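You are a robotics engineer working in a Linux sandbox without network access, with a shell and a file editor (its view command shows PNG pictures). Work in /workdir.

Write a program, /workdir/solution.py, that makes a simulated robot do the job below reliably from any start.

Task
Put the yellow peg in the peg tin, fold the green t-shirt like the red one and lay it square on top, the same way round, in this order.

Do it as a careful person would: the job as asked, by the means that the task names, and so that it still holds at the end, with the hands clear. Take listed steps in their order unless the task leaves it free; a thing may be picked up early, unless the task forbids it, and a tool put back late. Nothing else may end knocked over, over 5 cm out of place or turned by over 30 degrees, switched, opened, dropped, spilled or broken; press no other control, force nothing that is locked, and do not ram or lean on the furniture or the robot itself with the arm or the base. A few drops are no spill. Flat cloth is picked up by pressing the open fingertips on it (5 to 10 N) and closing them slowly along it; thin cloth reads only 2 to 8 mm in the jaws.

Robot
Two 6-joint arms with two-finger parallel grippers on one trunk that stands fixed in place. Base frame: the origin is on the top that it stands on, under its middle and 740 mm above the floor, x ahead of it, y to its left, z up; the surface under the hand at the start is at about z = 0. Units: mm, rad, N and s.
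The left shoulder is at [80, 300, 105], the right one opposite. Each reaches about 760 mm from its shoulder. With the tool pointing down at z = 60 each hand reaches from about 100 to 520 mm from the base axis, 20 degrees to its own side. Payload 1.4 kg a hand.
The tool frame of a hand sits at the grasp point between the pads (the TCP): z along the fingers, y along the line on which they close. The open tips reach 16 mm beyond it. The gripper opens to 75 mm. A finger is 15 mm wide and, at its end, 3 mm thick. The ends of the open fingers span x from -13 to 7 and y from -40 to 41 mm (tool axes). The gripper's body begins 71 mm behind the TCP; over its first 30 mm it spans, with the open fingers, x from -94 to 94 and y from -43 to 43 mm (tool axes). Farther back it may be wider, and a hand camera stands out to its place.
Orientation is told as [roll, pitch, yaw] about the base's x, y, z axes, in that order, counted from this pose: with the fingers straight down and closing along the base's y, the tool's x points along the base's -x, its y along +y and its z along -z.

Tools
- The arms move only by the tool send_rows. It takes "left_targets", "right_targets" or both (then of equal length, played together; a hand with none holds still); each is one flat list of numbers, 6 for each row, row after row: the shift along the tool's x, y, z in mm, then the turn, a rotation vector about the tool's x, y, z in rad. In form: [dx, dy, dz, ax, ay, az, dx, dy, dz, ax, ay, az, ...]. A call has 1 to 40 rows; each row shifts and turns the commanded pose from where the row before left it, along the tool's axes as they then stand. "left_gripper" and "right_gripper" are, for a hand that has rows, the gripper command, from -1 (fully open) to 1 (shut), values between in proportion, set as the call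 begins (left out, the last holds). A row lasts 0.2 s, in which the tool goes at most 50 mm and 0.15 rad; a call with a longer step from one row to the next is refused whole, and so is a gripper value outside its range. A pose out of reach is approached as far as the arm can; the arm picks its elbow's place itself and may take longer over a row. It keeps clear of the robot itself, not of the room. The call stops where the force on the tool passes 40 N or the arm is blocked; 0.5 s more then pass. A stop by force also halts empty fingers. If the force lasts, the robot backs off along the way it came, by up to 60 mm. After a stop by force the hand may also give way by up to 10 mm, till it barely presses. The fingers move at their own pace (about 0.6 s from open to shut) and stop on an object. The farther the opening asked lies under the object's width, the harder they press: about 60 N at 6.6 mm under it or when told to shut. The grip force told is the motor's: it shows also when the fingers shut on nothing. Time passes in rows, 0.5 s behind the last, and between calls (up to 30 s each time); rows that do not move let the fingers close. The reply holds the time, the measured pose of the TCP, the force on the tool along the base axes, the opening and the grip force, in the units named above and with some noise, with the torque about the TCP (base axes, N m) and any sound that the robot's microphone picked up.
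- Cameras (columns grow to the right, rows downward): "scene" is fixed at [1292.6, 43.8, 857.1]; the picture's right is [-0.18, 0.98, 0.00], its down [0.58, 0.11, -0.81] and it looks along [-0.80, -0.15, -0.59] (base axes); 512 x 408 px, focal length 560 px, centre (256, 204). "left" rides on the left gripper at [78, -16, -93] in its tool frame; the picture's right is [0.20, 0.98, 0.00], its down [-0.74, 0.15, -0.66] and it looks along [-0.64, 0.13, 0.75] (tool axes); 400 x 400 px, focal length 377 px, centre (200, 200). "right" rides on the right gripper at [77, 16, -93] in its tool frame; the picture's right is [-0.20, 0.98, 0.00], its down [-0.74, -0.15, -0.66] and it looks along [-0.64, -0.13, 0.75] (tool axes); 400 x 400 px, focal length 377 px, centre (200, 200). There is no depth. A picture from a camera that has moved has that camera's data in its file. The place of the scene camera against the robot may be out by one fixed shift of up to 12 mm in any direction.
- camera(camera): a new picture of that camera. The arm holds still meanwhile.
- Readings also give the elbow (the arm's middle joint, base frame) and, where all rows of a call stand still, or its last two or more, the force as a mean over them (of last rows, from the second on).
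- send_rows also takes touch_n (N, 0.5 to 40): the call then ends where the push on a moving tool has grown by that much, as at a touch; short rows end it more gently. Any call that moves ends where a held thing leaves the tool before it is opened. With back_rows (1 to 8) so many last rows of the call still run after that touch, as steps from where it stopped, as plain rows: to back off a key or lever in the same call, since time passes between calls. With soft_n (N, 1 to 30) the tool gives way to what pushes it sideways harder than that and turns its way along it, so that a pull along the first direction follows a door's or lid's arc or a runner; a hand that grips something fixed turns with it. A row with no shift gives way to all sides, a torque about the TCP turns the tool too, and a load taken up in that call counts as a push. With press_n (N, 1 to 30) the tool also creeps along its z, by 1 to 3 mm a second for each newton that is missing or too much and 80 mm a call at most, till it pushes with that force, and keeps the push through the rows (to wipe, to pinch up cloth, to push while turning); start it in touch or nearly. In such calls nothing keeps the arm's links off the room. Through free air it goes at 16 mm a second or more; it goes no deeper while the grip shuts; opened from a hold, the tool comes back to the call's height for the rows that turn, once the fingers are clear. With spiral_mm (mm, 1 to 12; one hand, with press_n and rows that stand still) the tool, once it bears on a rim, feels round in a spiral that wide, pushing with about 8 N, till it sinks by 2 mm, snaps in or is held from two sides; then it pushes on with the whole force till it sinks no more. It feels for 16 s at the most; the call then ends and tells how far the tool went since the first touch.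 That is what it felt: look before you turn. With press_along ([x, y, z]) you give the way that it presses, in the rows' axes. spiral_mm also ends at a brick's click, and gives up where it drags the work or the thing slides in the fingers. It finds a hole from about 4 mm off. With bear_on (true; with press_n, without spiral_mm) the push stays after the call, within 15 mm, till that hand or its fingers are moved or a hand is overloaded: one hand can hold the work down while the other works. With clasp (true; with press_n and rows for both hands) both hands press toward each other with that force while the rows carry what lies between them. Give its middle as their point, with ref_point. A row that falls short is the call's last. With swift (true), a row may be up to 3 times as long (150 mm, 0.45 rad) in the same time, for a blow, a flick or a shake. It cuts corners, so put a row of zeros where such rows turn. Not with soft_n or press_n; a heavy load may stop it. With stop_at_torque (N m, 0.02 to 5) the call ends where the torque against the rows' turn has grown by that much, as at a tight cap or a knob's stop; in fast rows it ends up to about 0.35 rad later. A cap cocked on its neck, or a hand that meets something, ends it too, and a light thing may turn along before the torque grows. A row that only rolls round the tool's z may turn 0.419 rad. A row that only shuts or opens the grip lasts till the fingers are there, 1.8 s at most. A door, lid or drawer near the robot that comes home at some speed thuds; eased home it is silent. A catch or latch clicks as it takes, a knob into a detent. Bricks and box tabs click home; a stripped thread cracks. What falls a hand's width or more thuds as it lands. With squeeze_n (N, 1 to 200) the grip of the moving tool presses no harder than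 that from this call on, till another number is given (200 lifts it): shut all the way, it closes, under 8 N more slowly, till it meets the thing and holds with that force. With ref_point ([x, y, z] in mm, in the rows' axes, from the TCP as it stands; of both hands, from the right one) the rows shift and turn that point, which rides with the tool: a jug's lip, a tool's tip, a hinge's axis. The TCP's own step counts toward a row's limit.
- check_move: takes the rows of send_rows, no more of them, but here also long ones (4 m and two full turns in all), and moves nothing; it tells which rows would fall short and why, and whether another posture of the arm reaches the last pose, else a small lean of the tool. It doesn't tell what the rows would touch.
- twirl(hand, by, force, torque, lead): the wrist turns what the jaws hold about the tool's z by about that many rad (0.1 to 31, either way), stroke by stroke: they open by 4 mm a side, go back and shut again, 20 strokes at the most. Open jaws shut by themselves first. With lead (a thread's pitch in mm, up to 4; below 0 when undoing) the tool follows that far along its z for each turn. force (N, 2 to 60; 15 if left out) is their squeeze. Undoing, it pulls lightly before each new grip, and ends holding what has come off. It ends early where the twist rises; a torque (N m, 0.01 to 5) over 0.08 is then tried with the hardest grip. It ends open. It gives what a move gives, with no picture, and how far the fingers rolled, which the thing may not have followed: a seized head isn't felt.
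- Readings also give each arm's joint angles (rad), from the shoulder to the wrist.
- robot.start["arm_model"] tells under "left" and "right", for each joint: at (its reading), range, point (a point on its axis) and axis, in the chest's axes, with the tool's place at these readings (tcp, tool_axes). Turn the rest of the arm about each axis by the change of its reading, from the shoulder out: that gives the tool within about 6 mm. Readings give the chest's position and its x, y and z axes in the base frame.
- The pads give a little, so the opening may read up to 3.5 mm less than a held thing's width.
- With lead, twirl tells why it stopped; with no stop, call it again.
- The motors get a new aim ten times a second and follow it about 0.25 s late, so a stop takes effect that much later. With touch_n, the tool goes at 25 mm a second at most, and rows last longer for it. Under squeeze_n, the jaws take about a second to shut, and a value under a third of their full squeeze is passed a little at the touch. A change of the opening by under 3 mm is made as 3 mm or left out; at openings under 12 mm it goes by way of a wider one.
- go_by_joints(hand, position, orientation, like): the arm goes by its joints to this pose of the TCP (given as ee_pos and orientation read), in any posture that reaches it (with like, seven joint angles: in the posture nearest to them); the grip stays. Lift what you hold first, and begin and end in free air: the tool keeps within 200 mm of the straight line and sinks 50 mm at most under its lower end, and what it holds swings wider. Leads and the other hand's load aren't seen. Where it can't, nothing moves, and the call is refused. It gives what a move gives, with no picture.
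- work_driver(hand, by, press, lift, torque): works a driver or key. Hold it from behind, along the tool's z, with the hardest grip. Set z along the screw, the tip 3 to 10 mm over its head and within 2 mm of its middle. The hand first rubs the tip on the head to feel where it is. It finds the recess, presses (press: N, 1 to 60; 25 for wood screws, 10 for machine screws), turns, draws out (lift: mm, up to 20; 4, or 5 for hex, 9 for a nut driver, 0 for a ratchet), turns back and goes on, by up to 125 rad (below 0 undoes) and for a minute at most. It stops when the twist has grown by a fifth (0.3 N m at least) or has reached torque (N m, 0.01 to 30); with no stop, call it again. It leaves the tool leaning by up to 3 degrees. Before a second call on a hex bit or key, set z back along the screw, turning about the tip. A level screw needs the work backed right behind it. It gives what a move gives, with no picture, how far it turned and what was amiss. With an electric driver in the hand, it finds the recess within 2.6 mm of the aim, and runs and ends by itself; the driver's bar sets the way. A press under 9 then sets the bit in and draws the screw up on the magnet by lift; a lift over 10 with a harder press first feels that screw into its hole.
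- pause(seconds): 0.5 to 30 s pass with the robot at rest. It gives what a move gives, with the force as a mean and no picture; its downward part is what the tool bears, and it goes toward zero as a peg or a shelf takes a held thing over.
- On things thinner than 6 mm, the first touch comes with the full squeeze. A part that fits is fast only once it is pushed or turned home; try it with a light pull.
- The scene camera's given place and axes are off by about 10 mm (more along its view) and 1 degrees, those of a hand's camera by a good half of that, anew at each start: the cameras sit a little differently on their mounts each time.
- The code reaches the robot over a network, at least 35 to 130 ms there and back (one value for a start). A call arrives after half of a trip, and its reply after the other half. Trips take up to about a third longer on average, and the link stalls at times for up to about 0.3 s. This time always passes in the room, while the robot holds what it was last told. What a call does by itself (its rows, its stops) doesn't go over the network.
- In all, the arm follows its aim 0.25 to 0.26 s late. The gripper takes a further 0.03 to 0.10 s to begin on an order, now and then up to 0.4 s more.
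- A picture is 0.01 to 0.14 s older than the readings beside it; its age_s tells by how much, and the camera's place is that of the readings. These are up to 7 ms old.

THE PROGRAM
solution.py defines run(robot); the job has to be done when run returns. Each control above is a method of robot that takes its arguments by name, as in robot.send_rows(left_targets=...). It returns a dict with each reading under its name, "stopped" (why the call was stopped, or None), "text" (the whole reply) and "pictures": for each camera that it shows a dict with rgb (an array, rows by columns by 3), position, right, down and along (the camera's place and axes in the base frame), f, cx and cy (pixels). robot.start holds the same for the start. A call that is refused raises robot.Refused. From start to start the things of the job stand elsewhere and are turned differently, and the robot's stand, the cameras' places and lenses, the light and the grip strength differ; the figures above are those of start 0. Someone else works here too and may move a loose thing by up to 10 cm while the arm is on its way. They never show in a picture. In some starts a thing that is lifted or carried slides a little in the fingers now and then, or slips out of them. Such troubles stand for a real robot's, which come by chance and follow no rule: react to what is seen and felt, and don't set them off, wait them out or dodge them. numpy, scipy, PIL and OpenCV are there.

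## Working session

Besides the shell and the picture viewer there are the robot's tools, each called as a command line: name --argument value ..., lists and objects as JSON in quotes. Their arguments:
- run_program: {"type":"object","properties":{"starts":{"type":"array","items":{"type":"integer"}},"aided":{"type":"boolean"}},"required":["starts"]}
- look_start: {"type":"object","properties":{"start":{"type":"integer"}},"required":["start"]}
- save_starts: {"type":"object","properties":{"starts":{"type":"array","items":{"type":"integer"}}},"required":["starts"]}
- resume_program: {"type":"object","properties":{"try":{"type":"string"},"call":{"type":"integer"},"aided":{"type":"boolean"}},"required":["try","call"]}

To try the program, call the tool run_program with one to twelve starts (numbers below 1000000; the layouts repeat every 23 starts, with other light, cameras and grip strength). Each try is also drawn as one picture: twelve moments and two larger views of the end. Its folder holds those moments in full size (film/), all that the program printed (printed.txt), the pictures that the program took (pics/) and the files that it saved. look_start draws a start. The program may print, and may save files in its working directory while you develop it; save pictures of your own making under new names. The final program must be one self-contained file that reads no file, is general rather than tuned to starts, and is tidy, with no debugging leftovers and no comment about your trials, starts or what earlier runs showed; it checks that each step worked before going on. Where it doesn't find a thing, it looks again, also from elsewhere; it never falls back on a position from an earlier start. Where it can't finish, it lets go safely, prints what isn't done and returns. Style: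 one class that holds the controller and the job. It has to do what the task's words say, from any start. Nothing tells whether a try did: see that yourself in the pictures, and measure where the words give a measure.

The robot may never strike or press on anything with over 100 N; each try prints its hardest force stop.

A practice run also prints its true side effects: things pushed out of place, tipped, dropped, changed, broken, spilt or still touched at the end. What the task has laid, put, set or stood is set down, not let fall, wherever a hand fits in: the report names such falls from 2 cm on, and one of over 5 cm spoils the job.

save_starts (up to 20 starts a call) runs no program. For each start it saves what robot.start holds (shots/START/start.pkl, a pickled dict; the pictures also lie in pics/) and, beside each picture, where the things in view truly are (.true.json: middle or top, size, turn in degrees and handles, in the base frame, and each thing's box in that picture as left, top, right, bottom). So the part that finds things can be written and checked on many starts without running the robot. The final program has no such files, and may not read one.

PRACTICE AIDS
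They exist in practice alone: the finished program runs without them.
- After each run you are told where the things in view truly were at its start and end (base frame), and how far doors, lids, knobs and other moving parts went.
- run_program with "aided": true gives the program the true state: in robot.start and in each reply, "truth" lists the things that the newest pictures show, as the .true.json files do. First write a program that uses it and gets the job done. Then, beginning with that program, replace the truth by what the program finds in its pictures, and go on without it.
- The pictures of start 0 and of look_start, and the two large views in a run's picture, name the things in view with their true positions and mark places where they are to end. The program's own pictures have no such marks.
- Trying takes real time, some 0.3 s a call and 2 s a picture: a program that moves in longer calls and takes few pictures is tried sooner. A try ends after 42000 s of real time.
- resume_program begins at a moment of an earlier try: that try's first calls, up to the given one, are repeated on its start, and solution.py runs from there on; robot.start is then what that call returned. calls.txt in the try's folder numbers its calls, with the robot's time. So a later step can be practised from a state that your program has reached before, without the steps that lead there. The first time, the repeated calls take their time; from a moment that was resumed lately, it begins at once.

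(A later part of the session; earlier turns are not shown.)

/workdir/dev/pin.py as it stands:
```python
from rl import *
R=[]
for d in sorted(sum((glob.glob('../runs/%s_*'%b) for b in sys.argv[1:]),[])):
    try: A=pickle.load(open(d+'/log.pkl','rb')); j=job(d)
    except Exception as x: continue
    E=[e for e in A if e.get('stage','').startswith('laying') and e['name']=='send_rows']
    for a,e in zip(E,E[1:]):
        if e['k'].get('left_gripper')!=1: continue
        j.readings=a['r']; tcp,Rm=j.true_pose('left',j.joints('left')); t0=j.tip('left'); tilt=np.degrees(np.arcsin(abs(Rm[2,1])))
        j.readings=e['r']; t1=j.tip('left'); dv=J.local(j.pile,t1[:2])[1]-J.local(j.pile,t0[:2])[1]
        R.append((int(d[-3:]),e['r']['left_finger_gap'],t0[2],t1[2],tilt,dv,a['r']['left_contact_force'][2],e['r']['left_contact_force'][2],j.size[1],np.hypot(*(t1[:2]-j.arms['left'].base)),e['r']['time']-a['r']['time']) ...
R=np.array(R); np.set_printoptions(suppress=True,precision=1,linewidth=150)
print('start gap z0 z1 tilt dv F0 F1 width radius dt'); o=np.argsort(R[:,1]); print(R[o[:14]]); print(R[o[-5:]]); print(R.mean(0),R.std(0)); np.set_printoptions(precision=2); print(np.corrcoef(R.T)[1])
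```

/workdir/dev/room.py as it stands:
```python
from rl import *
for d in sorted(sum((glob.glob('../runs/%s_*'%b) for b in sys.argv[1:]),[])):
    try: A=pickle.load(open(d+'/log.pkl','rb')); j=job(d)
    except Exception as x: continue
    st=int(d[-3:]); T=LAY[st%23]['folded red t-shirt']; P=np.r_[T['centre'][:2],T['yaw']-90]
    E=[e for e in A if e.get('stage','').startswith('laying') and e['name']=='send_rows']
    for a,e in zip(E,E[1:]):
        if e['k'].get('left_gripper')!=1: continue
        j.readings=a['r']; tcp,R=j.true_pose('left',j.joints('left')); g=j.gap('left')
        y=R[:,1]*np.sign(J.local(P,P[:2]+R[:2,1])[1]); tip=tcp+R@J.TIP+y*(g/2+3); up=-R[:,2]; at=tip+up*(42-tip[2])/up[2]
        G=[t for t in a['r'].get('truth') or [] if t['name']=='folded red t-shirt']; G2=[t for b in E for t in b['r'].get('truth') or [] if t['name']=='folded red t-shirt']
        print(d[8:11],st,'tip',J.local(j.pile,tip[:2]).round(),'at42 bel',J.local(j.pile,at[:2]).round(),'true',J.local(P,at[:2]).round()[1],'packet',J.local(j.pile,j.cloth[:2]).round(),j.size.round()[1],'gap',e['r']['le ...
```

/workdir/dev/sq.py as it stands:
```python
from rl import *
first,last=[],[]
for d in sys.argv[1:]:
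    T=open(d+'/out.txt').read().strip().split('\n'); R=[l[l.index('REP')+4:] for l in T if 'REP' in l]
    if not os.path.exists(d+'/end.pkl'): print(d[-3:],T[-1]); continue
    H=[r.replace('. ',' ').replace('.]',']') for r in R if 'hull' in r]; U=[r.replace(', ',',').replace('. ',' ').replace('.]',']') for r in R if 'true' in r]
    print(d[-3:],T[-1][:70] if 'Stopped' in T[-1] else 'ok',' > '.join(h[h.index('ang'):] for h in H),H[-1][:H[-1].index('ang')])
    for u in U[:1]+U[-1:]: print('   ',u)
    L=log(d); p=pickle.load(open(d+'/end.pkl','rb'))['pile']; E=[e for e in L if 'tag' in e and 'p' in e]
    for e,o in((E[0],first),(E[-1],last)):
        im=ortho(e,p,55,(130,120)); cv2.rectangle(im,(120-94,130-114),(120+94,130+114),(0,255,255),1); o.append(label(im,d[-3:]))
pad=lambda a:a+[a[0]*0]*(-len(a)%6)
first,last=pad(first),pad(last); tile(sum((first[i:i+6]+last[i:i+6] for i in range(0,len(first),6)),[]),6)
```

run_program --starts '[659,671,672,673,674,675,676,677,678,690,691,693]' --aided true

```text
start 659: the program ran to its end; ended at 379 s after 147 calls; force stops 0; side effects: none; picture: runs/056_start659/film.png
truly, at the start (base frame, mm): yellow peg middle [482.0, -188.0, 8.0], turned 67.0 degrees; camp tin top [347.0, -225.0, 4.0], turned 119.0 degrees; green t-shirt middle [326.0, 146.0, 2.0], its own corners (two of the hem, then the upper outer ends) [[567.0, 299.0, 2.0], [547.0, -34.0, 2.0], [197.0, -99.0, 3.0], [226.0, 405.0, 3.0]], the middle of its top edge [123.0, 158.0, 2.0], 100% lying open; dolly peg middle [370.0, -256.0, 12.0], turned -151.0 degrees; dolly peg middle [350.0, -245.0, 12.0], turned 29.0 degrees; peg tin middle [347.0, -225.0, 18.0], turned 119.0 degrees; kitchen scale middle [70.0, -580.0, 129.0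], turned 180.0 degrees
truly, at the end (base frame, mm): yellow peg middle [344.0, -202.0, 12.0], turned 30.0 degrees; camp tin top [347.0, -225.0, 4.0], turned 119.0 degrees; green t-shirt middle [234.0, 587.0, 53.0], its own corners (two of the hem, then the upper outer ends) [[139.0, 538.0, 49.0], [123.0, 612.0, 47.0], [226.0, 535.0, 55.0], [192.0, 637.0, 52.0]], the middle of its top edge [129.0, 566.0, 49.0], 27% lying open; dolly peg middle [370.0, -256.0, 12.0], turned -151.0 degrees; battery charger middle [390.0, -580.0, 150.0], turned -90.0 degrees; dolly peg middle [350.0, -245.0, 12.0], turned 29.0 degrees; peg tin middle [347.0, -225.0, 18.0], turned 119.0 degrees; folded red t-shirt middle [231.0, 582.0, 31.0], turned 101.0 degrees; folded blue t-shirt middle [229.0, 584.0, 10.0], turned 98.0 degrees; kitchen scale middle [70.0, -580.0, 129.0], turned 180.0 degrees

start 671: the program ran to its end; ended at 342 s after 141 calls; force stops 0; side effects: none; picture: runs/056_start671/film.png
truly, at the start (base frame, mm): yellow peg middle [503.0, -175.0, 8.0], turned -135.0 degrees; camp tin top [326.0, -231.0, 4.0], turned 99.0 degrees; green t-shirt middle [357.0, 184.0, 2.0], its own corners (two of the hem, then the upper outer ends) [[599.0, 336.0, 2.0], [577.0, 3.0, 2.0], [226.0, -60.0, 3.0], [259.0, 444.0, 3.0]], the middle of its top edge [155.0, 197.0, 2.0], 100% lying open; dolly peg middle [337.0, -268.0, 12.0], turned -171.0 degrees; dolly peg middle [322.0, -251.0, 12.0], turned 9.0 degrees; peg tin middle [326.0, -231.0, 18.0], turned 99.0 degrees; lamp battery middle [270.0, -520.0, 141.0], turned 94.0 degrees; kitchen scale tare button middle [65.0, -494.0, 139.0], slid to -0.0 (shut 0.0, open 2.0); kitchen scale middle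 [120.0, -580.0, 129.0], turned 180.0 degrees
truly, at the end (base frame, mm): yellow peg middle [331.0, -207.0, 12.0], turned -171.0 degrees; camp tin top [326.0, -231.0, 4.0], turned 99.0 degrees; green t-shirt middle [467.0, 598.0, 54.0], its own corners (two of the hem, then the upper outer ends) [[406.0, 503.0, 48.0], [363.0, 608.0, 49.0], [471.0, 548.0, 55.0], [457.0, 609.0, 46.0]], the middle of its top edge [370.0, 547.0, 48.0], 28% lying open; lamp battery middle [270.0, -520.0, 141.0], turned 94.0 degrees; lamp battery middle [270.0, -600.0, 141.0], turned 97.0 degrees; kitchen scale middle [120.0, -580.0, 129.0], turned 180.0 degrees; battery charger middle [440.0, -580.0, 150.0], turned -90.0 degrees; dolly peg middle [337.0, -268.0, 12.0], turned -171.0 degrees; dolly peg middle [322.0, -251.0, 12.0], turned 9.0 degrees; peg tin middle [326.0, -231.0, 18.0], turned 99.0 degrees; folded red t-shirt middle [460.0, 587.0, 31.0], turned 124.0 degrees; folded blue t-shirt middle [458.0, 598.0, 10.0], turned 122.0 degrees
truly, parts that move: kitchen scale tare button slides from 0 (shut) to 2 (open) mm: -0 at the start, -0 to -0 on the way, -0 at the end

start 672: the program ran to its end; ended at 391 s after 156 calls; force stops 0; side effects: none; picture: runs/056_start672/film.png
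truly, at the start (base frame, mm): yellow peg middle [425.0, -208.0, 8.0], turned -144.0 degrees; camp tin top [286.0, -239.0, 4.0], turned 84.0 degrees; green t-shirt middle [366.0, 131.0, 2.0], its own corners (two of the hem, then the upper outer ends) [[599.0, 295.0, 2.0], [596.0, -38.0, 2.0], [249.0, -120.0, 3.0], [254.0, 385.0, 3.0]], the middle of its top edge [163.0, 133.0, 2.0], 100% lying open; dolly peg middle [287.0, -277.0, 12.0], turned 174.0 degrees; peg tin middle [286.0, -239.0, 18.0], turned 84.0 degrees; dolly peg middle [277.0, -257.0, 12.0], turned -6.0 degrees
truly, at the end (base frame, mm): yellow peg middle [298.0, -214.0, 12.0], turned 174.0 degrees; camp tin top [286.0, -239.0, 4.0], turned 84.0 degrees; green t-shirt middle [381.0, 583.0, 53.0], its own corners (two of the hem, then the upper outer ends) [[285.0, 512.0, 52.0], [278.0, 622.0, 49.0], [373.0, 519.0, 55.0], [339.0, 612.0, 48.0]], the middle of its top edge [278.0, 571.0, 50.0], 27% lying open; lamp battery middle [270.0, -520.0, 141.0], turned 94.0 degrees; kitchen scale tare button middle [65.0, -494.0, 139.0], slid to -0.0 (shut 0.0, open 2.0); kitchen scale middle [120.0, -580.0, 129.0], turned 180.0 degrees; battery charger middle [440.0, -580.0, 150.0], turned -90.0 degrees; dolly peg middle [287.0, -277.0, 12.0], turned 174.0 degrees; dolly peg middle [277.0, -257.0, 12.0], turned -6.0 degrees; peg tin middle [286.0, -239.0, 18.0], turned 84.0 degrees; folded red t-shirt middle [375.0, 580.0, 31.0], turned 103.0 degrees; folded blue t-shirt middle [373.0, 582.0, 10.0], turned 101.0 degrees
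truly, parts that move: kitchen scale tare button slides from 0 (shut) to 2 (open) mm: -0 at the start, -0 to -0 on the way, -0 at the end

start 673: the program ran to its end; ended at 368 s after 155 calls; force stops 0; side effects: none; picture: runs/056_start673/film.png
truly, at the start (base frame, mm): yellow peg middle [498.0, -290.0, 8.0], turned -80.0 degrees; camp tin top [359.0, -364.0, 4.0], turned 106.0 degrees; green t-shirt middle [461.0, 17.0, 2.0], its own corners (two of the hem, then the upper outer ends) [[690.0, 187.0, 2.0], [695.0, -146.0, 2.0], [350.0, -237.0, 3.0], [342.0, 267.0, 3.0]], the middle of its top edge [258.0, 14.0, 2.0], 100% lying open; peg tin middle [359.0, -364.0, 18.0], turned 106.0 degrees; dolly peg middle [358.0, -384.0, 12.0], turned 16.0 degrees; dolly peg middle [375.0, -399.0, 12.0], turned -164.0 degrees; folded red t-shirt middle [366.0, 442.0, 31.0], turned 70.0 degrees; folded blue t-shirt middle [371.0, 447.0, 10.0], turned 68.0 degrees; lamp battery middle [320.0, -670.0, 141.0], turned 94.0 degrees
truly, at the end (base frame, mm): yellow peg middle [354.0, -348.0, 12.0], turned 18.0 degrees; camp tin top [359.0, -364.0, 4.0], turned 106.0 degrees; green t-shirt middle [373.0, 437.0, 54.0], its own corners (two of the hem, then the upper outer ends) [[268.0, 450.0, 52.0], [315.0, 526.0, 48.0], [340.0, 400.0, 58.0], [359.0, 488.0, 53.0]], the middle of its top edge [271.0, 464.0, 47.0], 27% lying open; folded red t-shirt middle [365.0, 442.0, 31.0], turned 70.0 degrees; dolly peg middle [358.0, -384.0, 12.0], turned 16.0 degrees; peg tin middle [359.0, -364.0, 18.0], turned 106.0 degrees; dolly peg middle [375.0, -399.0, 12.0], turned -164.0 degrees; lamp battery middle [320.0, -670.0, 141.0], turned 94.0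 degrees; folded blue t-shirt middle [371.0, 447.0, 10.0], turned 68.0 degrees; kitchen scale middle [170.0, -730.0, 129.0], turned 180.0 degrees; lamp battery middle [320.0, -750.0, 141.0], turned 97.0 degrees; battery charger middle [490.0, -730.0, 150.0], turned -90.0 degrees

start 674: the program ran to its end; ended at 343 s after 139 calls; force stops 0; side effects: none; picture: runs/056_start674/film.png
truly, at the start (base frame, mm): yellow peg middle [523.0, -215.0, 8.0], turned -65.0 degrees; camp tin top [326.0, -161.0, 4.0], turned 94.0 degrees; green t-shirt middle [348.0, 156.0, 2.0], its own corners (two of the hem, then the upper outer ends) [[585.0, 315.0, 2.0], [574.0, -18.0, 2.0], [225.0, -92.0, 3.0], [241.0, 412.0, 3.0]], the middle of its top edge [145.0, 163.0, 2.0], 100% lying open; dolly peg middle [334.0, -198.0, 12.0], turned -176.0 degrees; dolly peg middle [321.0, -180.0, 12.0], turned 4.0 degrees; peg tin middle [326.0, -161.0, 18.0], turned 94.0 degrees; folded red t-shirt middle [422.0, 504.0, 31.0], turned 102.0 degrees; folded blue t-shirt middle [419.0, 506.0, 10.0], turned 100.0 degrees; kitchen scale tare button middle [15.0, -494.0, 139.0], slid to -0.0 (shut 0.0, open 2.0); kitchen scale middle [70.0, -580.0, 129.0], turned 180.0 degrees
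truly, at the end (base frame, mm): yellow peg middle [329.0, -138.0, 12.0], turned 5.0 degrees; camp tin top [326.0, -161.0, 4.0], turned 94.0 degrees; green t-shirt middle [409.0, 498.0, 53.0], its own corners (two of the hem, then the upper outer ends) [[323.0, 463.0, 50.0], [311.0, 524.0, 48.0], [405.0, 443.0, 55.0], [349.0, 535.0, 54.0]], the middle of its top edge [309.0, 471.0, 41.0], 26% lying open; lamp battery middle [220.0, -520.0, 141.0], turned 94.0 degrees; battery charger middle [390.0, -580.0, 150.0], turned -90.0 degrees; kitchen scale tare button middle [15.0, -494.0, 139.0], slid to -0.0 (shut 0.0, open 2.0); kitchen scale middle [70.0, -580.0, 129.0], turned 180.0 degrees; folded red t-shirt middle [421.0, 504.0, 31.0], turned 102.0 degrees; folded blue t-shirt middle [419.0, 506.0, 10.0], turned 100.0 degrees; dolly peg middle [334.0, -198.0, 12.0], turned -176.0 degrees; dolly peg middle [321.0, -180.0, 12.0], turned 4.0 degrees; peg tin middle [326.0, -161.0, 18.0], turned 94.0 degrees
truly, parts that move: kitchen scale tare button slides from 0 (shut) to 2 (open) mm: -0 at the start, -0 to -0 on the way, -0 at the end

start 675: the program ran to its end; ended at 393 s after 162 calls; force stops 0; side effects: none; picture: runs/056_start675/film.png
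truly, at the start (base frame, mm): yellow peg middle [462.0, -295.0, 8.0], turned -125.0 degrees; camp tin top [391.0, -140.0, 4.0], turned 93.0 degrees; green t-shirt middle [386.0, 155.0, 2.0], its own corners (two of the hem, then the upper outer ends) [[612.0, 329.0, 2.0], [623.0, -4.0, 2.0], [279.0, -101.0, 3.0], [263.0, 403.0, 3.0]], the middle of its top edge [183.0, 148.0, 2.0], 100% lying open; dolly peg middle [398.0, -177.0, 12.0], turned -177.0 degrees; dolly peg middle [385.0, -159.0, 12.0], turned 3.0 degrees; peg tin middle [391.0, -140.0, 18.0], turned 93.0 degrees; folded red t-shirt middle [495.0, 546.0, 31.0], turned 92.0 degrees; folded blue t-shirt middle [495.0, 554.0, 10.0], turned 89.0 degrees; kitchen scale middle [120.0, -580.0, 129.0], turned 180.0 degrees
truly, at the end (base frame, mm): yellow peg middle [396.0, -114.0, 12.0], turned -175.0 degrees; camp tin top [391.0, -140.0, 4.0], turned 93.0 degrees; green t-shirt middle [505.0, 560.0, 55.0], its own corners (two of the hem, then the upper outer ends) [[404.0, 531.0, 57.0], [415.0, 618.0, 47.0], [485.0, 551.0, 48.0], [476.0, 585.0, 56.0]], the middle of its top edge [408.0, 525.0, 60.0], 27% lying open; lamp battery middle [270.0, -520.0, 141.0], turned 94.0 degrees; kitchen scale middle [120.0, -580.0, 129.0], turned 180.0 degrees; battery charger middle [440.0, -580.0, 150.0], turned -90.0 degrees; folded red t-shirt middle [495.0, 546.0, 31.0], turned 92.0 degrees; dolly peg middle [398.0, -177.0, 12.0], turned -177.0 degrees; dolly peg middle [385.0, -159.0, 12.0], turned 3.0 degrees; folded blue t-shirt middle [495.0, 554.0, 10.0], turned 89.0 degrees; peg tin middle [391.0, -140.0, 18.0], turned 93.0 degrees

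start 676: the program ran to its end; ended at 394 s after 167 calls; force stops 0; side effects: none; picture: runs/056_start676/film.png
truly, at the start (base frame, mm): yellow peg middle [523.0, -134.0, 8.0], turned 166.0 degrees; camp tin top [307.0, -227.0, 4.0], turned 50.0 degrees; green t-shirt middle [329.0, 140.0, 2.0], its own corners (two of the hem, then the upper outer ends) [[568.0, 295.0, 2.0], [552.0, -37.0, 2.0], [202.0, -106.0, 3.0], [227.0, 398.0, 3.0]], the middle of its top edge [126.0, 150.0, 2.0], 100% lying open; dolly peg middle [287.0, -260.0, 12.0], turned 140.0 degrees; peg tin middle [307.0, -227.0, 18.0], turned 50.0 degrees; dolly peg middle [290.0, -237.0, 12.0], turned -40.0 degrees; kitchen scale tare button middle [15.0, -494.0, 139.0], slid to -0.0 (shut 0.0, open 2.0); kitchen scale middle [70.0, -580.0, 129.0], turned 180.0 degrees
truly, at the end (base frame, mm): yellow peg middle [332.0, -213.0, 12.0], turned 141.0 degrees; camp tin top [307.0, -227.0, 4.0], turned 50.0 degrees; green t-shirt middle [241.0, 563.0, 54.0], its own corners (two of the hem, then the upper outer ends) [[158.0, 504.0, 49.0], [150.0, 595.0, 46.0], [228.0, 517.0, 55.0], [193.0, 594.0, 52.0]], the middle of its top edge [136.0, 518.0, 44.0], 27% lying open; lamp battery middle [220.0, -520.0, 141.0], turned 94.0 degrees; battery charger middle [390.0, -580.0, 150.0], turned -90.0 degrees; kitchen scale middle [70.0, -580.0, 129.0], turned 180.0 degrees; folded red t-shirt middle [226.0, 560.0, 31.0], turned 107.0 degrees; dolly peg middle [287.0, -260.0, 12.0], turned 140.0 degrees; dolly peg middle [290.0, -237.0, 12.0], turned -40.0 degrees; folded blue t-shirt middle [224.0, 564.0, 10.0], turned 104.0 degrees; peg tin middle [307.0, -227.0, 18.0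], turned 50.0 degrees
truly, parts that move: kitchen scale tare button slides from 0 (shut) to 2 (open) mm: -0 at the start, -0 to -0 on the way, -0 at the end

start 677: the program ran to its end; ended at 347 s after 146 calls; force stops 0; side effects: none; picture: runs/056_start677/film.png
truly, at the start (base frame, mm): yellow peg middle [453.0, -163.0, 8.0], turned 39.0 degrees; camp tin top [302.0, -185.0, 4.0], turned 91.0 degrees; green t-shirt middle [355.0, 143.0, 2.0], its own corners (two of the hem, then the upper outer ends) [[579.0, 319.0, 2.0], [593.0, -14.0, 2.0], [251.0, -114.0, 3.0], [230.0, 390.0, 3.0]], the middle of its top edge [152.0, 134.0, 2.0], 100% lying open; dolly peg middle [308.0, -222.0, 12.0], turned -179.0 degrees; dolly peg middle [295.0, -204.0, 12.0], turned 1.0 degrees; peg tin middle [302.0, -185.0, 18.0], turned 91.0 degrees; battery charger middle [440.0, -580.0, 150.0], turned -90.0 degrees; folded red t-shirt middle [480.0, 574.0, 31.0], turned 104.0 degrees; folded blue t-shirt middle [478.0, 576.0, 10.0], turned 101.0 degrees; lamp battery middle [270.0, -600.0, 141.0], turned 97.0 degrees; kitchen scale middle [120.0, -580.0, 129.0], turned 180.0 degrees
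truly, at the end (base frame, mm): yellow peg middle [311.0, -162.0, 12.0], turned 0.0 degrees; camp tin top [302.0, -185.0, 4.0], turned 91.0 degrees; green t-shirt middle [488.0, 578.0, 52.0], its own corners (two of the hem, then the upper outer ends) [[388.0, 534.0, 57.0], [385.0, 621.0, 48.0], [473.0, 530.0, 54.0], [442.0, 592.0, 47.0]], the middle of its top edge [394.0, 538.0, 58.0], 28% lying open; lamp battery middle [270.0, -520.0, 141.0], turned 94.0 degrees; lamp battery middle [270.0, -600.0, 141.0], turned 97.0 degrees; kitchen scale middle [120.0, -580.0, 129.0], turned 180.0 degrees; battery charger middle [440.0, -580.0, 150.0], turned -90.0 degrees; dolly peg middle [308.0, -222.0, 12.0], turned -179.0 degrees; dolly peg middle [295.0, -204.0, 12.0], turned 1.0 degrees; peg tin middle [302.0, -185.0, 18.0], turned 91.0 degrees; folded red t-shirt middle [480.0, 574.0, 31.0], turned 104.0 degrees; folded blue t-shirt middle [478.0, 576.0, 10.0], turned 101.0 degrees

start 678: the program ran to its end; ended at 372 s after 156 calls; force stops 0; side effects: none; picture: runs/056_start678/film.png
truly, at the start (base frame, mm): yellow peg middle [503.0, -252.0, 8.0], turned 91.0 degrees; camp tin top [385.0, -307.0, 4.0], turned 68.0 degrees; green t-shirt middle [345.0, 21.0, 2.0], its own corners (two of the hem, then the upper outer ends) [[566.0, 201.0, 2.0], [586.0, -131.0, 2.0], [246.0, -238.0, 3.0], [214.0, 265.0, 3.0]], the middle of its top edge [143.0, 8.0, 2.0], 100% lying open; peg tin middle [385.0, -307.0, 18.0], turned 68.0 degrees; dolly peg middle [371.0, -322.0, 12.0], turned -22.0 degrees; dolly peg middle [375.0, -344.0, 12.0], turned 158.0 degrees; folded red t-shirt middle [362.0, 424.0, 31.0], turned 81.0 degrees;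 folded blue t-shirt middle [365.0, 438.0, 10.0], turned 79.0 degrees; battery charger middle [390.0, -730.0, 150.0], turned -90.0 degrees
truly, at the end (base frame, mm): yellow peg middle [395.0, -288.0, 12.0], turned -21.0 degrees; camp tin top [385.0, -307.0, 4.0], turned 68.0 degrees; green t-shirt middle [366.0, 431.0, 54.0], its own corners (two of the hem, then the upper outer ends) [[262.0, 421.0, 49.0], [297.0, 504.0, 48.0], [333.0, 414.0, 52.0], [341.0, 463.0, 47.0]], the middle of its top edge [261.0, 443.0, 48.0], 28% lying open; folded red t-shirt middle [362.0, 424.0, 31.0], turned 81.0 degrees; folded blue t-shirt middle [365.0, 438.0, 10.0], turned 79.0 degrees; dolly peg middle [375.0, -344.0, 12.0], turned 158.0 degrees; dolly peg middle [371.0, -322.0, 12.0], turned -22.0 degrees; peg tin middle [385.0, -307.0, 18.0], turned 68.0 degrees; battery charger middle [390.0, -730.0, 150.0], turned -90.0 degrees; kitchen scale middle [70.0, -730.0, 129.0], turned 180.0 degrees
truly, parts that move: kitchen scale tare button slides from 0 (shut) to 2 (open) mm: -0 at the start, -0 to -0 on the way, -0 at the end

start 690: the program ran to its end; ended at 353 s after 146 calls; force stops 0; side effects: none; picture: runs/056_start690/film.png
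truly, at the start (base frame, mm): yellow peg middle [463.0, -185.0, 8.0], turned -22.0 degrees; camp tin top [386.0, -327.0, 4.0], turned 112.0 degrees; green t-shirt middle [419.0, 60.0, 2.0], its own corners (two of the hem, then the upper outer ends) [[650.0, 227.0, 2.0], [650.0, -106.0, 2.0], [304.0, -192.0, 3.0], [304.0, 312.0, 3.0]], the middle of its top edge [216.0, 60.0, 2.0], 100% lying open; peg tin middle [386.0, -327.0, 18.0], turned 112.0 degrees; dolly peg middle [387.0, -348.0, 12.0], turned 22.0 degrees; dolly peg middle [405.0, -361.0, 12.0], turned -158.0 degrees; folded red t-shirt middle [502.0, 479.0, 31.0], turned 98.0 degrees; folded blue t-shirt middle [500.0, 482.0, 10.0], turned 96.0 degrees; lamp battery middle [320.0, -620.0, 141.0], turned 94.0 degrees; battery charger middle [490.0, -680.0, 150.0], turned -90.0 degrees; kitchen scale tare button middle [115.0, -594.0, 139.0], slid to -0.0 (shut 0.0, open 2.0); lamp battery middle [320.0, -700.0, 141.0], turned 97.0 degrees; kitchen scale middle [170.0, -680.0, 129.0], turned 180.0 degrees
truly, at the end (base frame, mm): yellow peg middle [381.0, -308.0, 12.0], turned 22.0 degrees; camp tin top [386.0, -327.0, 4.0], turned 112.0 degrees; green t-shirt middle [503.0, 486.0, 54.0], its own corners (two of the hem, then the upper outer ends) [[405.0, 439.0, 49.0], [398.0, 513.0, 52.0], [488.0, 433.0, 56.0], [452.0, 515.0, 47.0]], the middle of its top edge [411.0, 485.0, 55.0], 25% lying open; lamp battery middle [320.0, -620.0, 141.0], turned 94.0 degrees; kitchen scale tare button middle [115.0, -594.0, 139.0], slid to -0.0 (shut 0.0, open 2.0); dolly peg middle [387.0, -348.0, 12.0], turned 22.0 degrees; peg tin middle [386.0, -327.0, 18.0], turned 112.0 degrees; dolly peg middle [405.0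, -361.0, 12.0], turned -158.0 degrees; kitchen scale middle [170.0, -680.0, 129.0], turned 180.0 degrees; lamp battery middle [320.0, -700.0, 141.0], turned 97.0 degrees; folded red t-shirt middle [502.0, 479.0, 31.0], turned 98.0 degrees; battery charger middle [490.0, -680.0, 150.0], turned -90.0 degrees; folded blue t-shirt middle [500.0, 482.0, 10.0], turned 96.0 degrees; battery charger power button middle [532.0, -728.0, 183.0], slid to -0.0 (shut 0.0, open 3.0)
truly, parts that move: kitchen scale tare button slides from 0 (shut) to 2 (open) mm: -0 at the start, -0 to -0 on the way, -0 at the end; battery charger power button slides from 0 (shut) to 3 (open) mm: -0 at the start, -0 to -0 on the way, -0 at the end

start 691: the program ran to its end; ended at 331 s after 139 calls; force stops 0; side effects: none; picture: runs/056_start691/film.png
truly, at the start (base frame, mm): yellow peg middle [559.0, -326.0, 8.0], turned -97.0 degrees; camp tin top [369.0, -279.0, 4.0], turned 101.0 degrees; green t-shirt middle [328.0, 71.0, 2.0], its own corners (two of the hem, then the upper outer ends) [[566.0, 228.0, 2.0], [552.0, -105.0, 2.0], [203.0, -176.0, 3.0], [224.0, 328.0, 3.0]], the middle of its top edge [125.0, 80.0, 2.0], 100% lying open; dolly peg middle [381.0, -316.0, 12.0], turned -169.0 degrees; dolly peg middle [365.0, -299.0, 12.0], turned 11.0 degrees; peg tin middle [369.0, -279.0, 18.0], turned 101.0 degrees; folded red t-shirt middle [439.0, 394.0, 31.0], turned 89.0 degrees; folded blue t-shirt middle [440.0, 404.0, 10.0], turned 86.0 degrees; battery charger middle [390.0, -680.0, 150.0], turned -90.0 degrees; battery charger power button middle [432.0, -728.0, 183.0], slid to -0.0 (shut 0.0, open 3.0)
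truly, at the end (base frame, mm): yellow peg middle [366.0, -261.0, 12.0], turned -169.0 degrees; camp tin top [369.0, -279.0, 4.0], turned 101.0 degrees; green t-shirt middle [445.0, 402.0, 53.0], its own corners (two of the hem, then the upper outer ends) [[341.0, 362.0, 53.0], [350.0, 449.0, 45.0], [419.0, 364.0, 54.0], [418.0, 447.0, 51.0]], the middle of its top edge [340.0, 402.0, 51.0], 27% lying open; lamp battery middle [220.0, -620.0, 141.0], turned 94.0 degrees; dolly peg middle [365.0, -299.0, 12.0], turned 11.0 degrees; dolly peg middle [381.0, -316.0, 12.0], turned -169.0 degrees; folded red t-shirt middle [439.0, 394.0, 31.0], turned 89.0 degrees; peg tin middle [369.0, -279.0, 18.0], turned 101.0 degrees; lamp battery middle [220.0, -700.0, 141.0], turned 97.0 degrees; battery charger middle [390.0, -680.0, 150.0], turned -90.0 degrees; folded blue t-shirt middle [440.0, 404.0, 10.0], turned 86.0 degrees; kitchen scale middle [70.0, -680.0, 129.0], turned 180.0 degrees; battery charger power button middle [432.0, -728.0, 183.0], slid to -0.0 (shut 0.0, open 3.0)
truly, parts that move: battery charger power button slides from 0 (shut) to 3 (open) mm: -0 at the start, -0 to -0 on the way, -0 at the end

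start 693: the program ran to its end; ended at 353 s after 148 calls; force stops 0; side effects: none; picture: runs/056_start693/film.png
truly, at the start (base frame, mm): yellow peg middle [563.0, -205.0, 8.0], turned -58.0 degrees; camp tin top [492.0, -324.0, 4.0], turned 95.0 degrees; green t-shirt middle [296.0, 48.0, 2.0], its own corners (two of the hem, then the upper outer ends) [[532.0, 208.0, 2.0], [523.0, -125.0, 2.0], [174.0, -201.0, 3.0], [189.0, 303.0, 2.0]], the middle of its top edge [93.0, 54.0, 2.0], 100% lying open; dolly peg middle [487.0, -343.0, 12.0], turned 5.0 degrees; peg tin middle [492.0, -324.0, 18.0], turned 95.0 degrees; dolly peg middle [501.0, -361.0, 12.0], turned -175.0 degrees; folded red t-shirt middle [444.0, 461.0, 31.0], turned 104.0 degrees; folded blue t-shirt middle [442.0, 463.0, 10.0], turned 102.0 degrees
truly, at the end (base frame, mm): yellow peg middle [489.0, -304.0, 12.0], turned 5.0 degrees; camp tin top [492.0, -324.0, 4.0], turned 95.0 degrees; green t-shirt middle [452.0, 469.0, 54.0], its own corners (two of the hem, then the upper outer ends) [[353.0, 401.0, 49.0], [349.0, 484.0, 47.0], [442.0, 422.0, 55.0], [436.0, 469.0, 46.0]], the middle of its top edge [359.0, 445.0, 53.0], 27% lying open; folded red t-shirt middle [444.0, 461.0, 31.0], turned 104.0 degrees; folded blue t-shirt middle [442.0, 463.0, 10.0], turned 102.0 degrees; kitchen scale middle [120.0, -680.0, 129.0], turned 180.0 degrees; dolly peg middle [487.0, -343.0, 12.0], turned 5.0 degrees; dolly peg middle [501.0, -361.0, 12.0], turned -175.0 degrees; peg tin middle [492.0, -324.0, 18.0], turned 95.0 degrees
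```

```bash
cd /workdir && cp dev/job.py solution.py; cp dev/job.py dev/job_056.py; cd dev; (python3 -u dry.py $(seq 0 22) > dry056.txt 2>&1 &) ; python3 sq.py ../runs/056_start* | cut -c1-190 | sed 's/  */ /g'; python3 pin.py 056 | head -14; python3 room.py 056 | awk '{print $2,$(NF-4),$(NF-3),$(NF-2),$(NF-1),$NF}' | tr '\n' ';'
```

```text
659 ok ang 1 fold 3 collar 3 > ang 0 fold 3 collar 5 hull [-108 -94] [105 103] 
 true [[-93,-91],[114,-77],[92,98],[-84,97]] ang 2 hem [-94 -96] neck [-91 3] top 88.0 red [0 0]
 true [[-98,-92],[99,-81],[94,94],[-89,99]] ang 1 hem [ -99 -100] neck [-103 4] top 79.0 red [0 0]
671 ok ang -1 fold 4 collar 9 > ang 1 fold 4 collar 7 hull [-109 -94] [112 108] 
 true [[-89,-91],[113,-86],[101,101],[-81,100]] ang 1 hem [-91 -74] neck [-86 22] top 90.0 red [0 0]
 true [[-90,-97],[109,-87],[102,100],[-88,103]] ang 1 hem [-92 -69] neck [-97 17] top 84.0 red [0 0]
672 ok ang -7 fold -2 collar 1 > ang -1 fold -2 collar 0 hull [-107 -102] [103 101] 
 true [[-99,-98],[112,-88],[108,89],[-80,98]] ang 0 hem [-99 -82] neck [-76 18] top 87.0 red [0 0]
 true [[-102,-99],[102,-88],[99,87],[-88,98]] ang 0 hem [-103 -85] neck [-97 13] top 78.0 red [0 0]
673 ok ang 3 fold 17 collar 11 > ang 3 fold 14 collar 8 > ang -1 fold 10 collar 9 > ang -2 fold -3 collar 1 hull [-107 -95] [111 97] 
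 true [[-95,-67],[110,-61],[103,103],[-78,98]] ang 2 hem [-93 -75] neck [-86 8] top 85.0 red [0 0]
 true [[-100,-80],[102,-80],[106,80],[-77,95]] ang -2 hem [-95 -77] neck [-97 -12] top 82.0 red [-1 -0]
674 ok ang -1 fold -7 collar -5 > ang 3 fold -1 collar -4 hull [-131 -96] [94 92] 
 true [[-92,-98],[97,-91],[89,85],[-99,80]] ang 2 hem [-91 -87] neck [-98 -3] top 83.0 red [0 0]
 true [[-111,-102],[89,-84],[72,91],[-127,76]] ang 5 hem [-105 -104] neck [-117 -9] top 75.0 red [-1 0]
675 ok ang 4 fold 26 collar 18 > ang 8 fold 24 collar 11 > ang 6 fold 16 collar 7 > ang 1 fold 10 collar 6 > ang 8 fold 10 collar 3 hull [-106 -100] [113 107] 
 true [[-75,-77],[119,-47],[91,117],[-87,101]] ang 7 hem [-92 -74] neck [-86 5] top 87.0 red [0 0]
 true [[-74,-99],[118,-54],[90,104],[-81,95]] ang 9 hem [-91 -77] neck [-88 -18] top 84.0 red [0 0]
676 ok ang 5 fold 19 collar 6 > ang 6 fold 19 collar 7 > ang 2 fold 0 collar 1 > ang 2 fold 1 collar -1 hull [-110 -96] [116 97] 
 true [[-73,-89],[129,-64],[104,110],[-78,93]] ang 6 hem [-78 -63] neck [-78 -0] top 91.0 red [0 0]
 true [[-78,-98],[112,-85],[108,89],[-90,83]] ang 3 hem [-82 -63] neck [-99 -15] top 81.0 red [-0 -1]
677 ok ang 3 fold 10 collar -2 > ang 3 fold 8 collar -1 > ang 1 fold 3 collar -2 hull [-107 -110] [112 105] 
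 true [[-65,-109],[114,-69],[97,107],[-78,108]] ang 6 hem [-99 -79] neck [-86 -10] top 78.0 red [0 0]
 true [[-71,-109],[111,-73],[101,100],[-81,109]] ang 4 hem [-99 -81] neck [-92 -14] top 76.0 red [0 0]
678 ok ang -2 fold 5 collar 11 > ang -3 fold 2 collar 11 hull [-112 -98] [109 110] 
 true [[-103,-78],[103,-80],[103,96],[-81,107]] ang -2 hem [-97 -76] neck [-91 8] top 88.0 red [0 0]
 true [[-89,-96],[92,-86],[100,91],[-92,110]] ang -1 hem [-98 -77] neck [-103 3] top 81.0 red [0 0]
690 ok ang 2 fold 3 collar 1 > ang 2 fold 4 collar 1 hull [-100 -88] [108 94] 
 true [[-100,-79],[105,-75],[93,101],[-87,89]] ang 2 hem [-97 -90] neck [-81 22] top 90.0 red [0 0]
 true [[-101,-82],[101,-77],[91,101],[-105,80]] ang 4 hem [-102 -98] neck [-89 19] top 81.0 red [0 0]
691 ok ang -1 fold 6 collar 10 > ang 3 fold 5 collar 8 hull [-107 -92] [109 105] 
 true [[-97,-92],[113,-80],[90,107],[-77,105]] ang 2 hem [-95 -87] neck [-89 9] top 91.0 red [0 0]
 true [[-98,-92],[108,-80],[89,106],[-88,104]] ang 2 hem [-97 -90] neck [-99 6] top 82.0 red [0 0]
693 ok ang -3 fold 17 collar 14 > ang -1 fold 14 collar 11 > ang -2 fold 6 collar 3 hull [-103 -98] [112 104] 
 true [[-92,-82],[120,-64],[98,111],[-81,105]] ang 4 hem [-99 -79] neck [-75 16] top 91.0 red [0 0]
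 true [[-95,-93],[112,-79],[99,95],[-90,100]] ang 1 hem [-103 -87] neck [-86 5] top 82.0 red [0 0]
start gap z0 z1 tilt dv F0 F1 width radius dt
[[674.    4.7   8.8   7.3  15.3  -2.8   7.4   4.5 177.9 384.6   1.9]
 [690.    5.    6.    3.9  15.2  -0.6   4.2   2.8 182.4 440.5   1.8]
 [675.    5.3  14.7  13.6  15.1  -1.2  10.    4.9 187.1 456.1   1.7]
 [672.    5.5   9.5   8.5  14.5  -5.4   9.    6.5 185.5 355.3   2.3]
 [678.    5.5   9.    6.1  14.3  -5.5  10.3   4.7 196.3 260.7   1.8]
 [677.    6.   15.6  13.9  15.4  -2.8  11.3   5.4 193.4 446.1   1.8]
 [671.    6.1  14.1  11.7  14.9  -6.9  14.4   5.2 194.2 393.2   2.2]
 [659.    6.2   9.4   7.5  14.2  -7.6  11.2   9.7 180.3 235.5   1.7]
 [693.    6.4   9.7   7.3  14.5  -7.1  10.1   5.7 183.8 377.2   2.2]
 [691.    7.   13.2   9.4  15.4  -5.5  10.4   7.3 184.7 365.6   6.2]
 [676.    8.2   8.1   6.   14.2  -6.2  10.3   6.5 184.4 222.7   2.2]
 [673.    8.9   7.5   5.9  14.   -6.    7.8   5.9 175.2 242.9   2.5]]
[[659.    6.2   9.4   7.5  14.2  -7.6  11.2   9.7 180.3 235.5   1.7]
659 tilt 0 red [0. 0.];671 tilt 0 red [0. 0.];672 tilt 0 red [0. 0.];673 tilt 0 red [0. 0.];674 tilt 0 red [0. 0.];675 tilt 0 red [0. 0.];676 tilt 0 red [0. 0.];677 tilt 1 red [0. 0.];678 tilt 0 red [0. 0.];690 tilt 0 red [0. 0.];691 tilt 0 red [0. 0.];693 tilt 0 red [0. 0.];
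```

View /workdir/view/t.png

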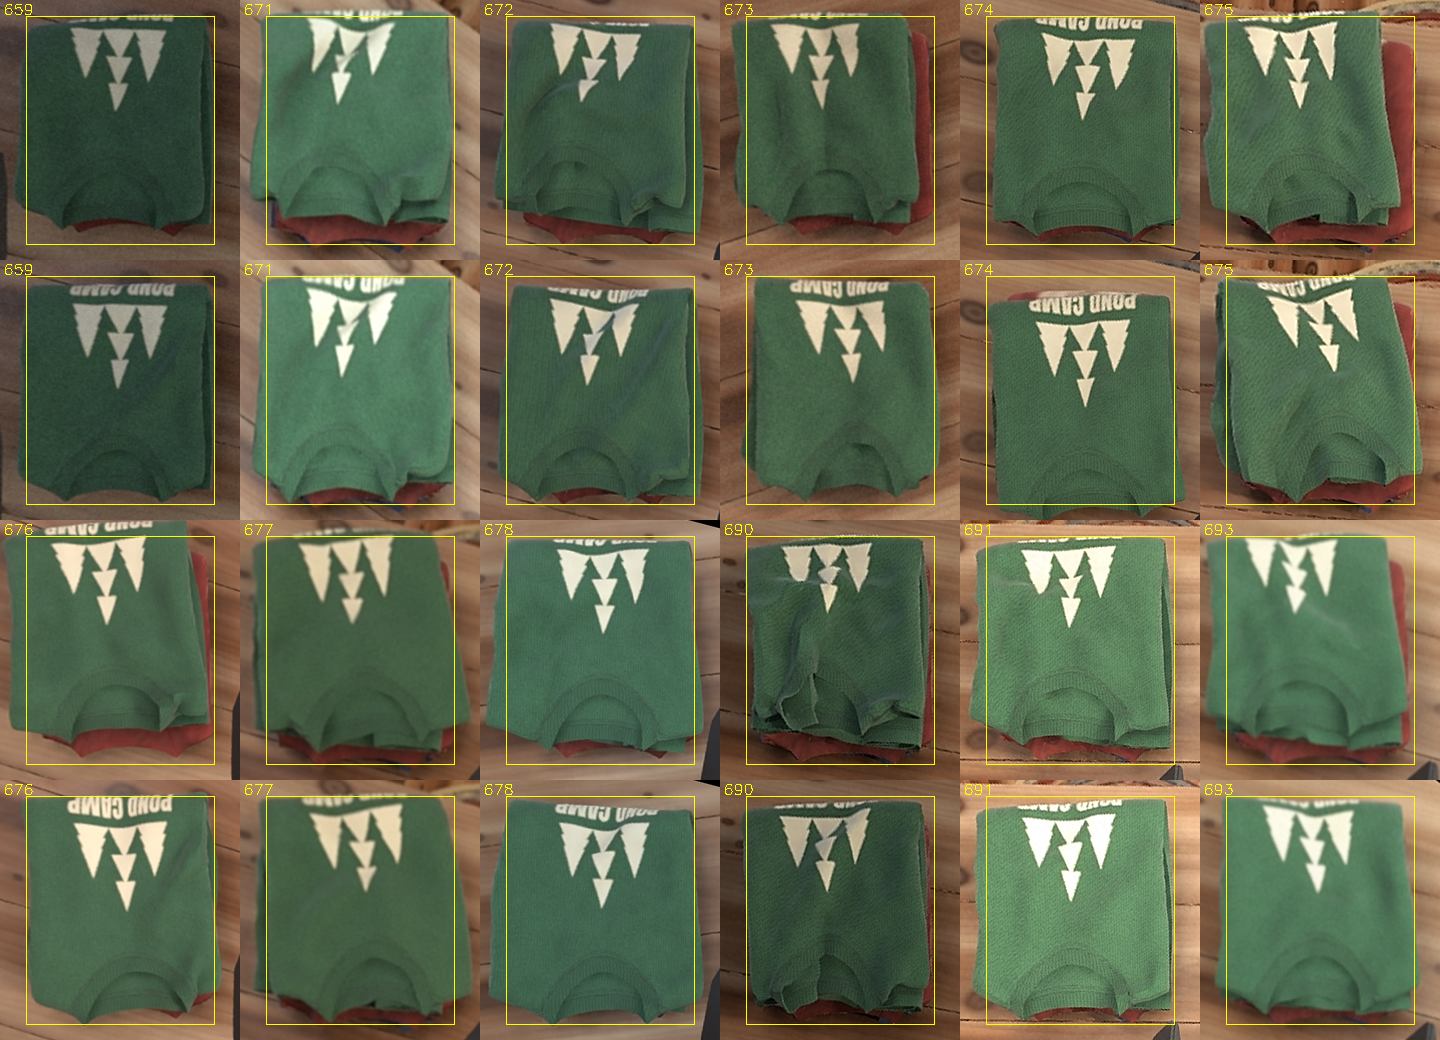

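```bash
cd /workdir; cmp solution.py dev/job.py && echo same; wc -l solution.py; grep -c "peg is in the tin and" dev/dry056.txt; tail -5 dev/dry056.txt; ps aux | grep -c "dry"
```

```text
same
1068 solution.py
0
== 0
Stopped: the fingers keep no hold of the folded shirt. Not done: laying the shirt on the pile, squaring the shirt on the pile.
  time 321.6 looks 42
== 1
2
```

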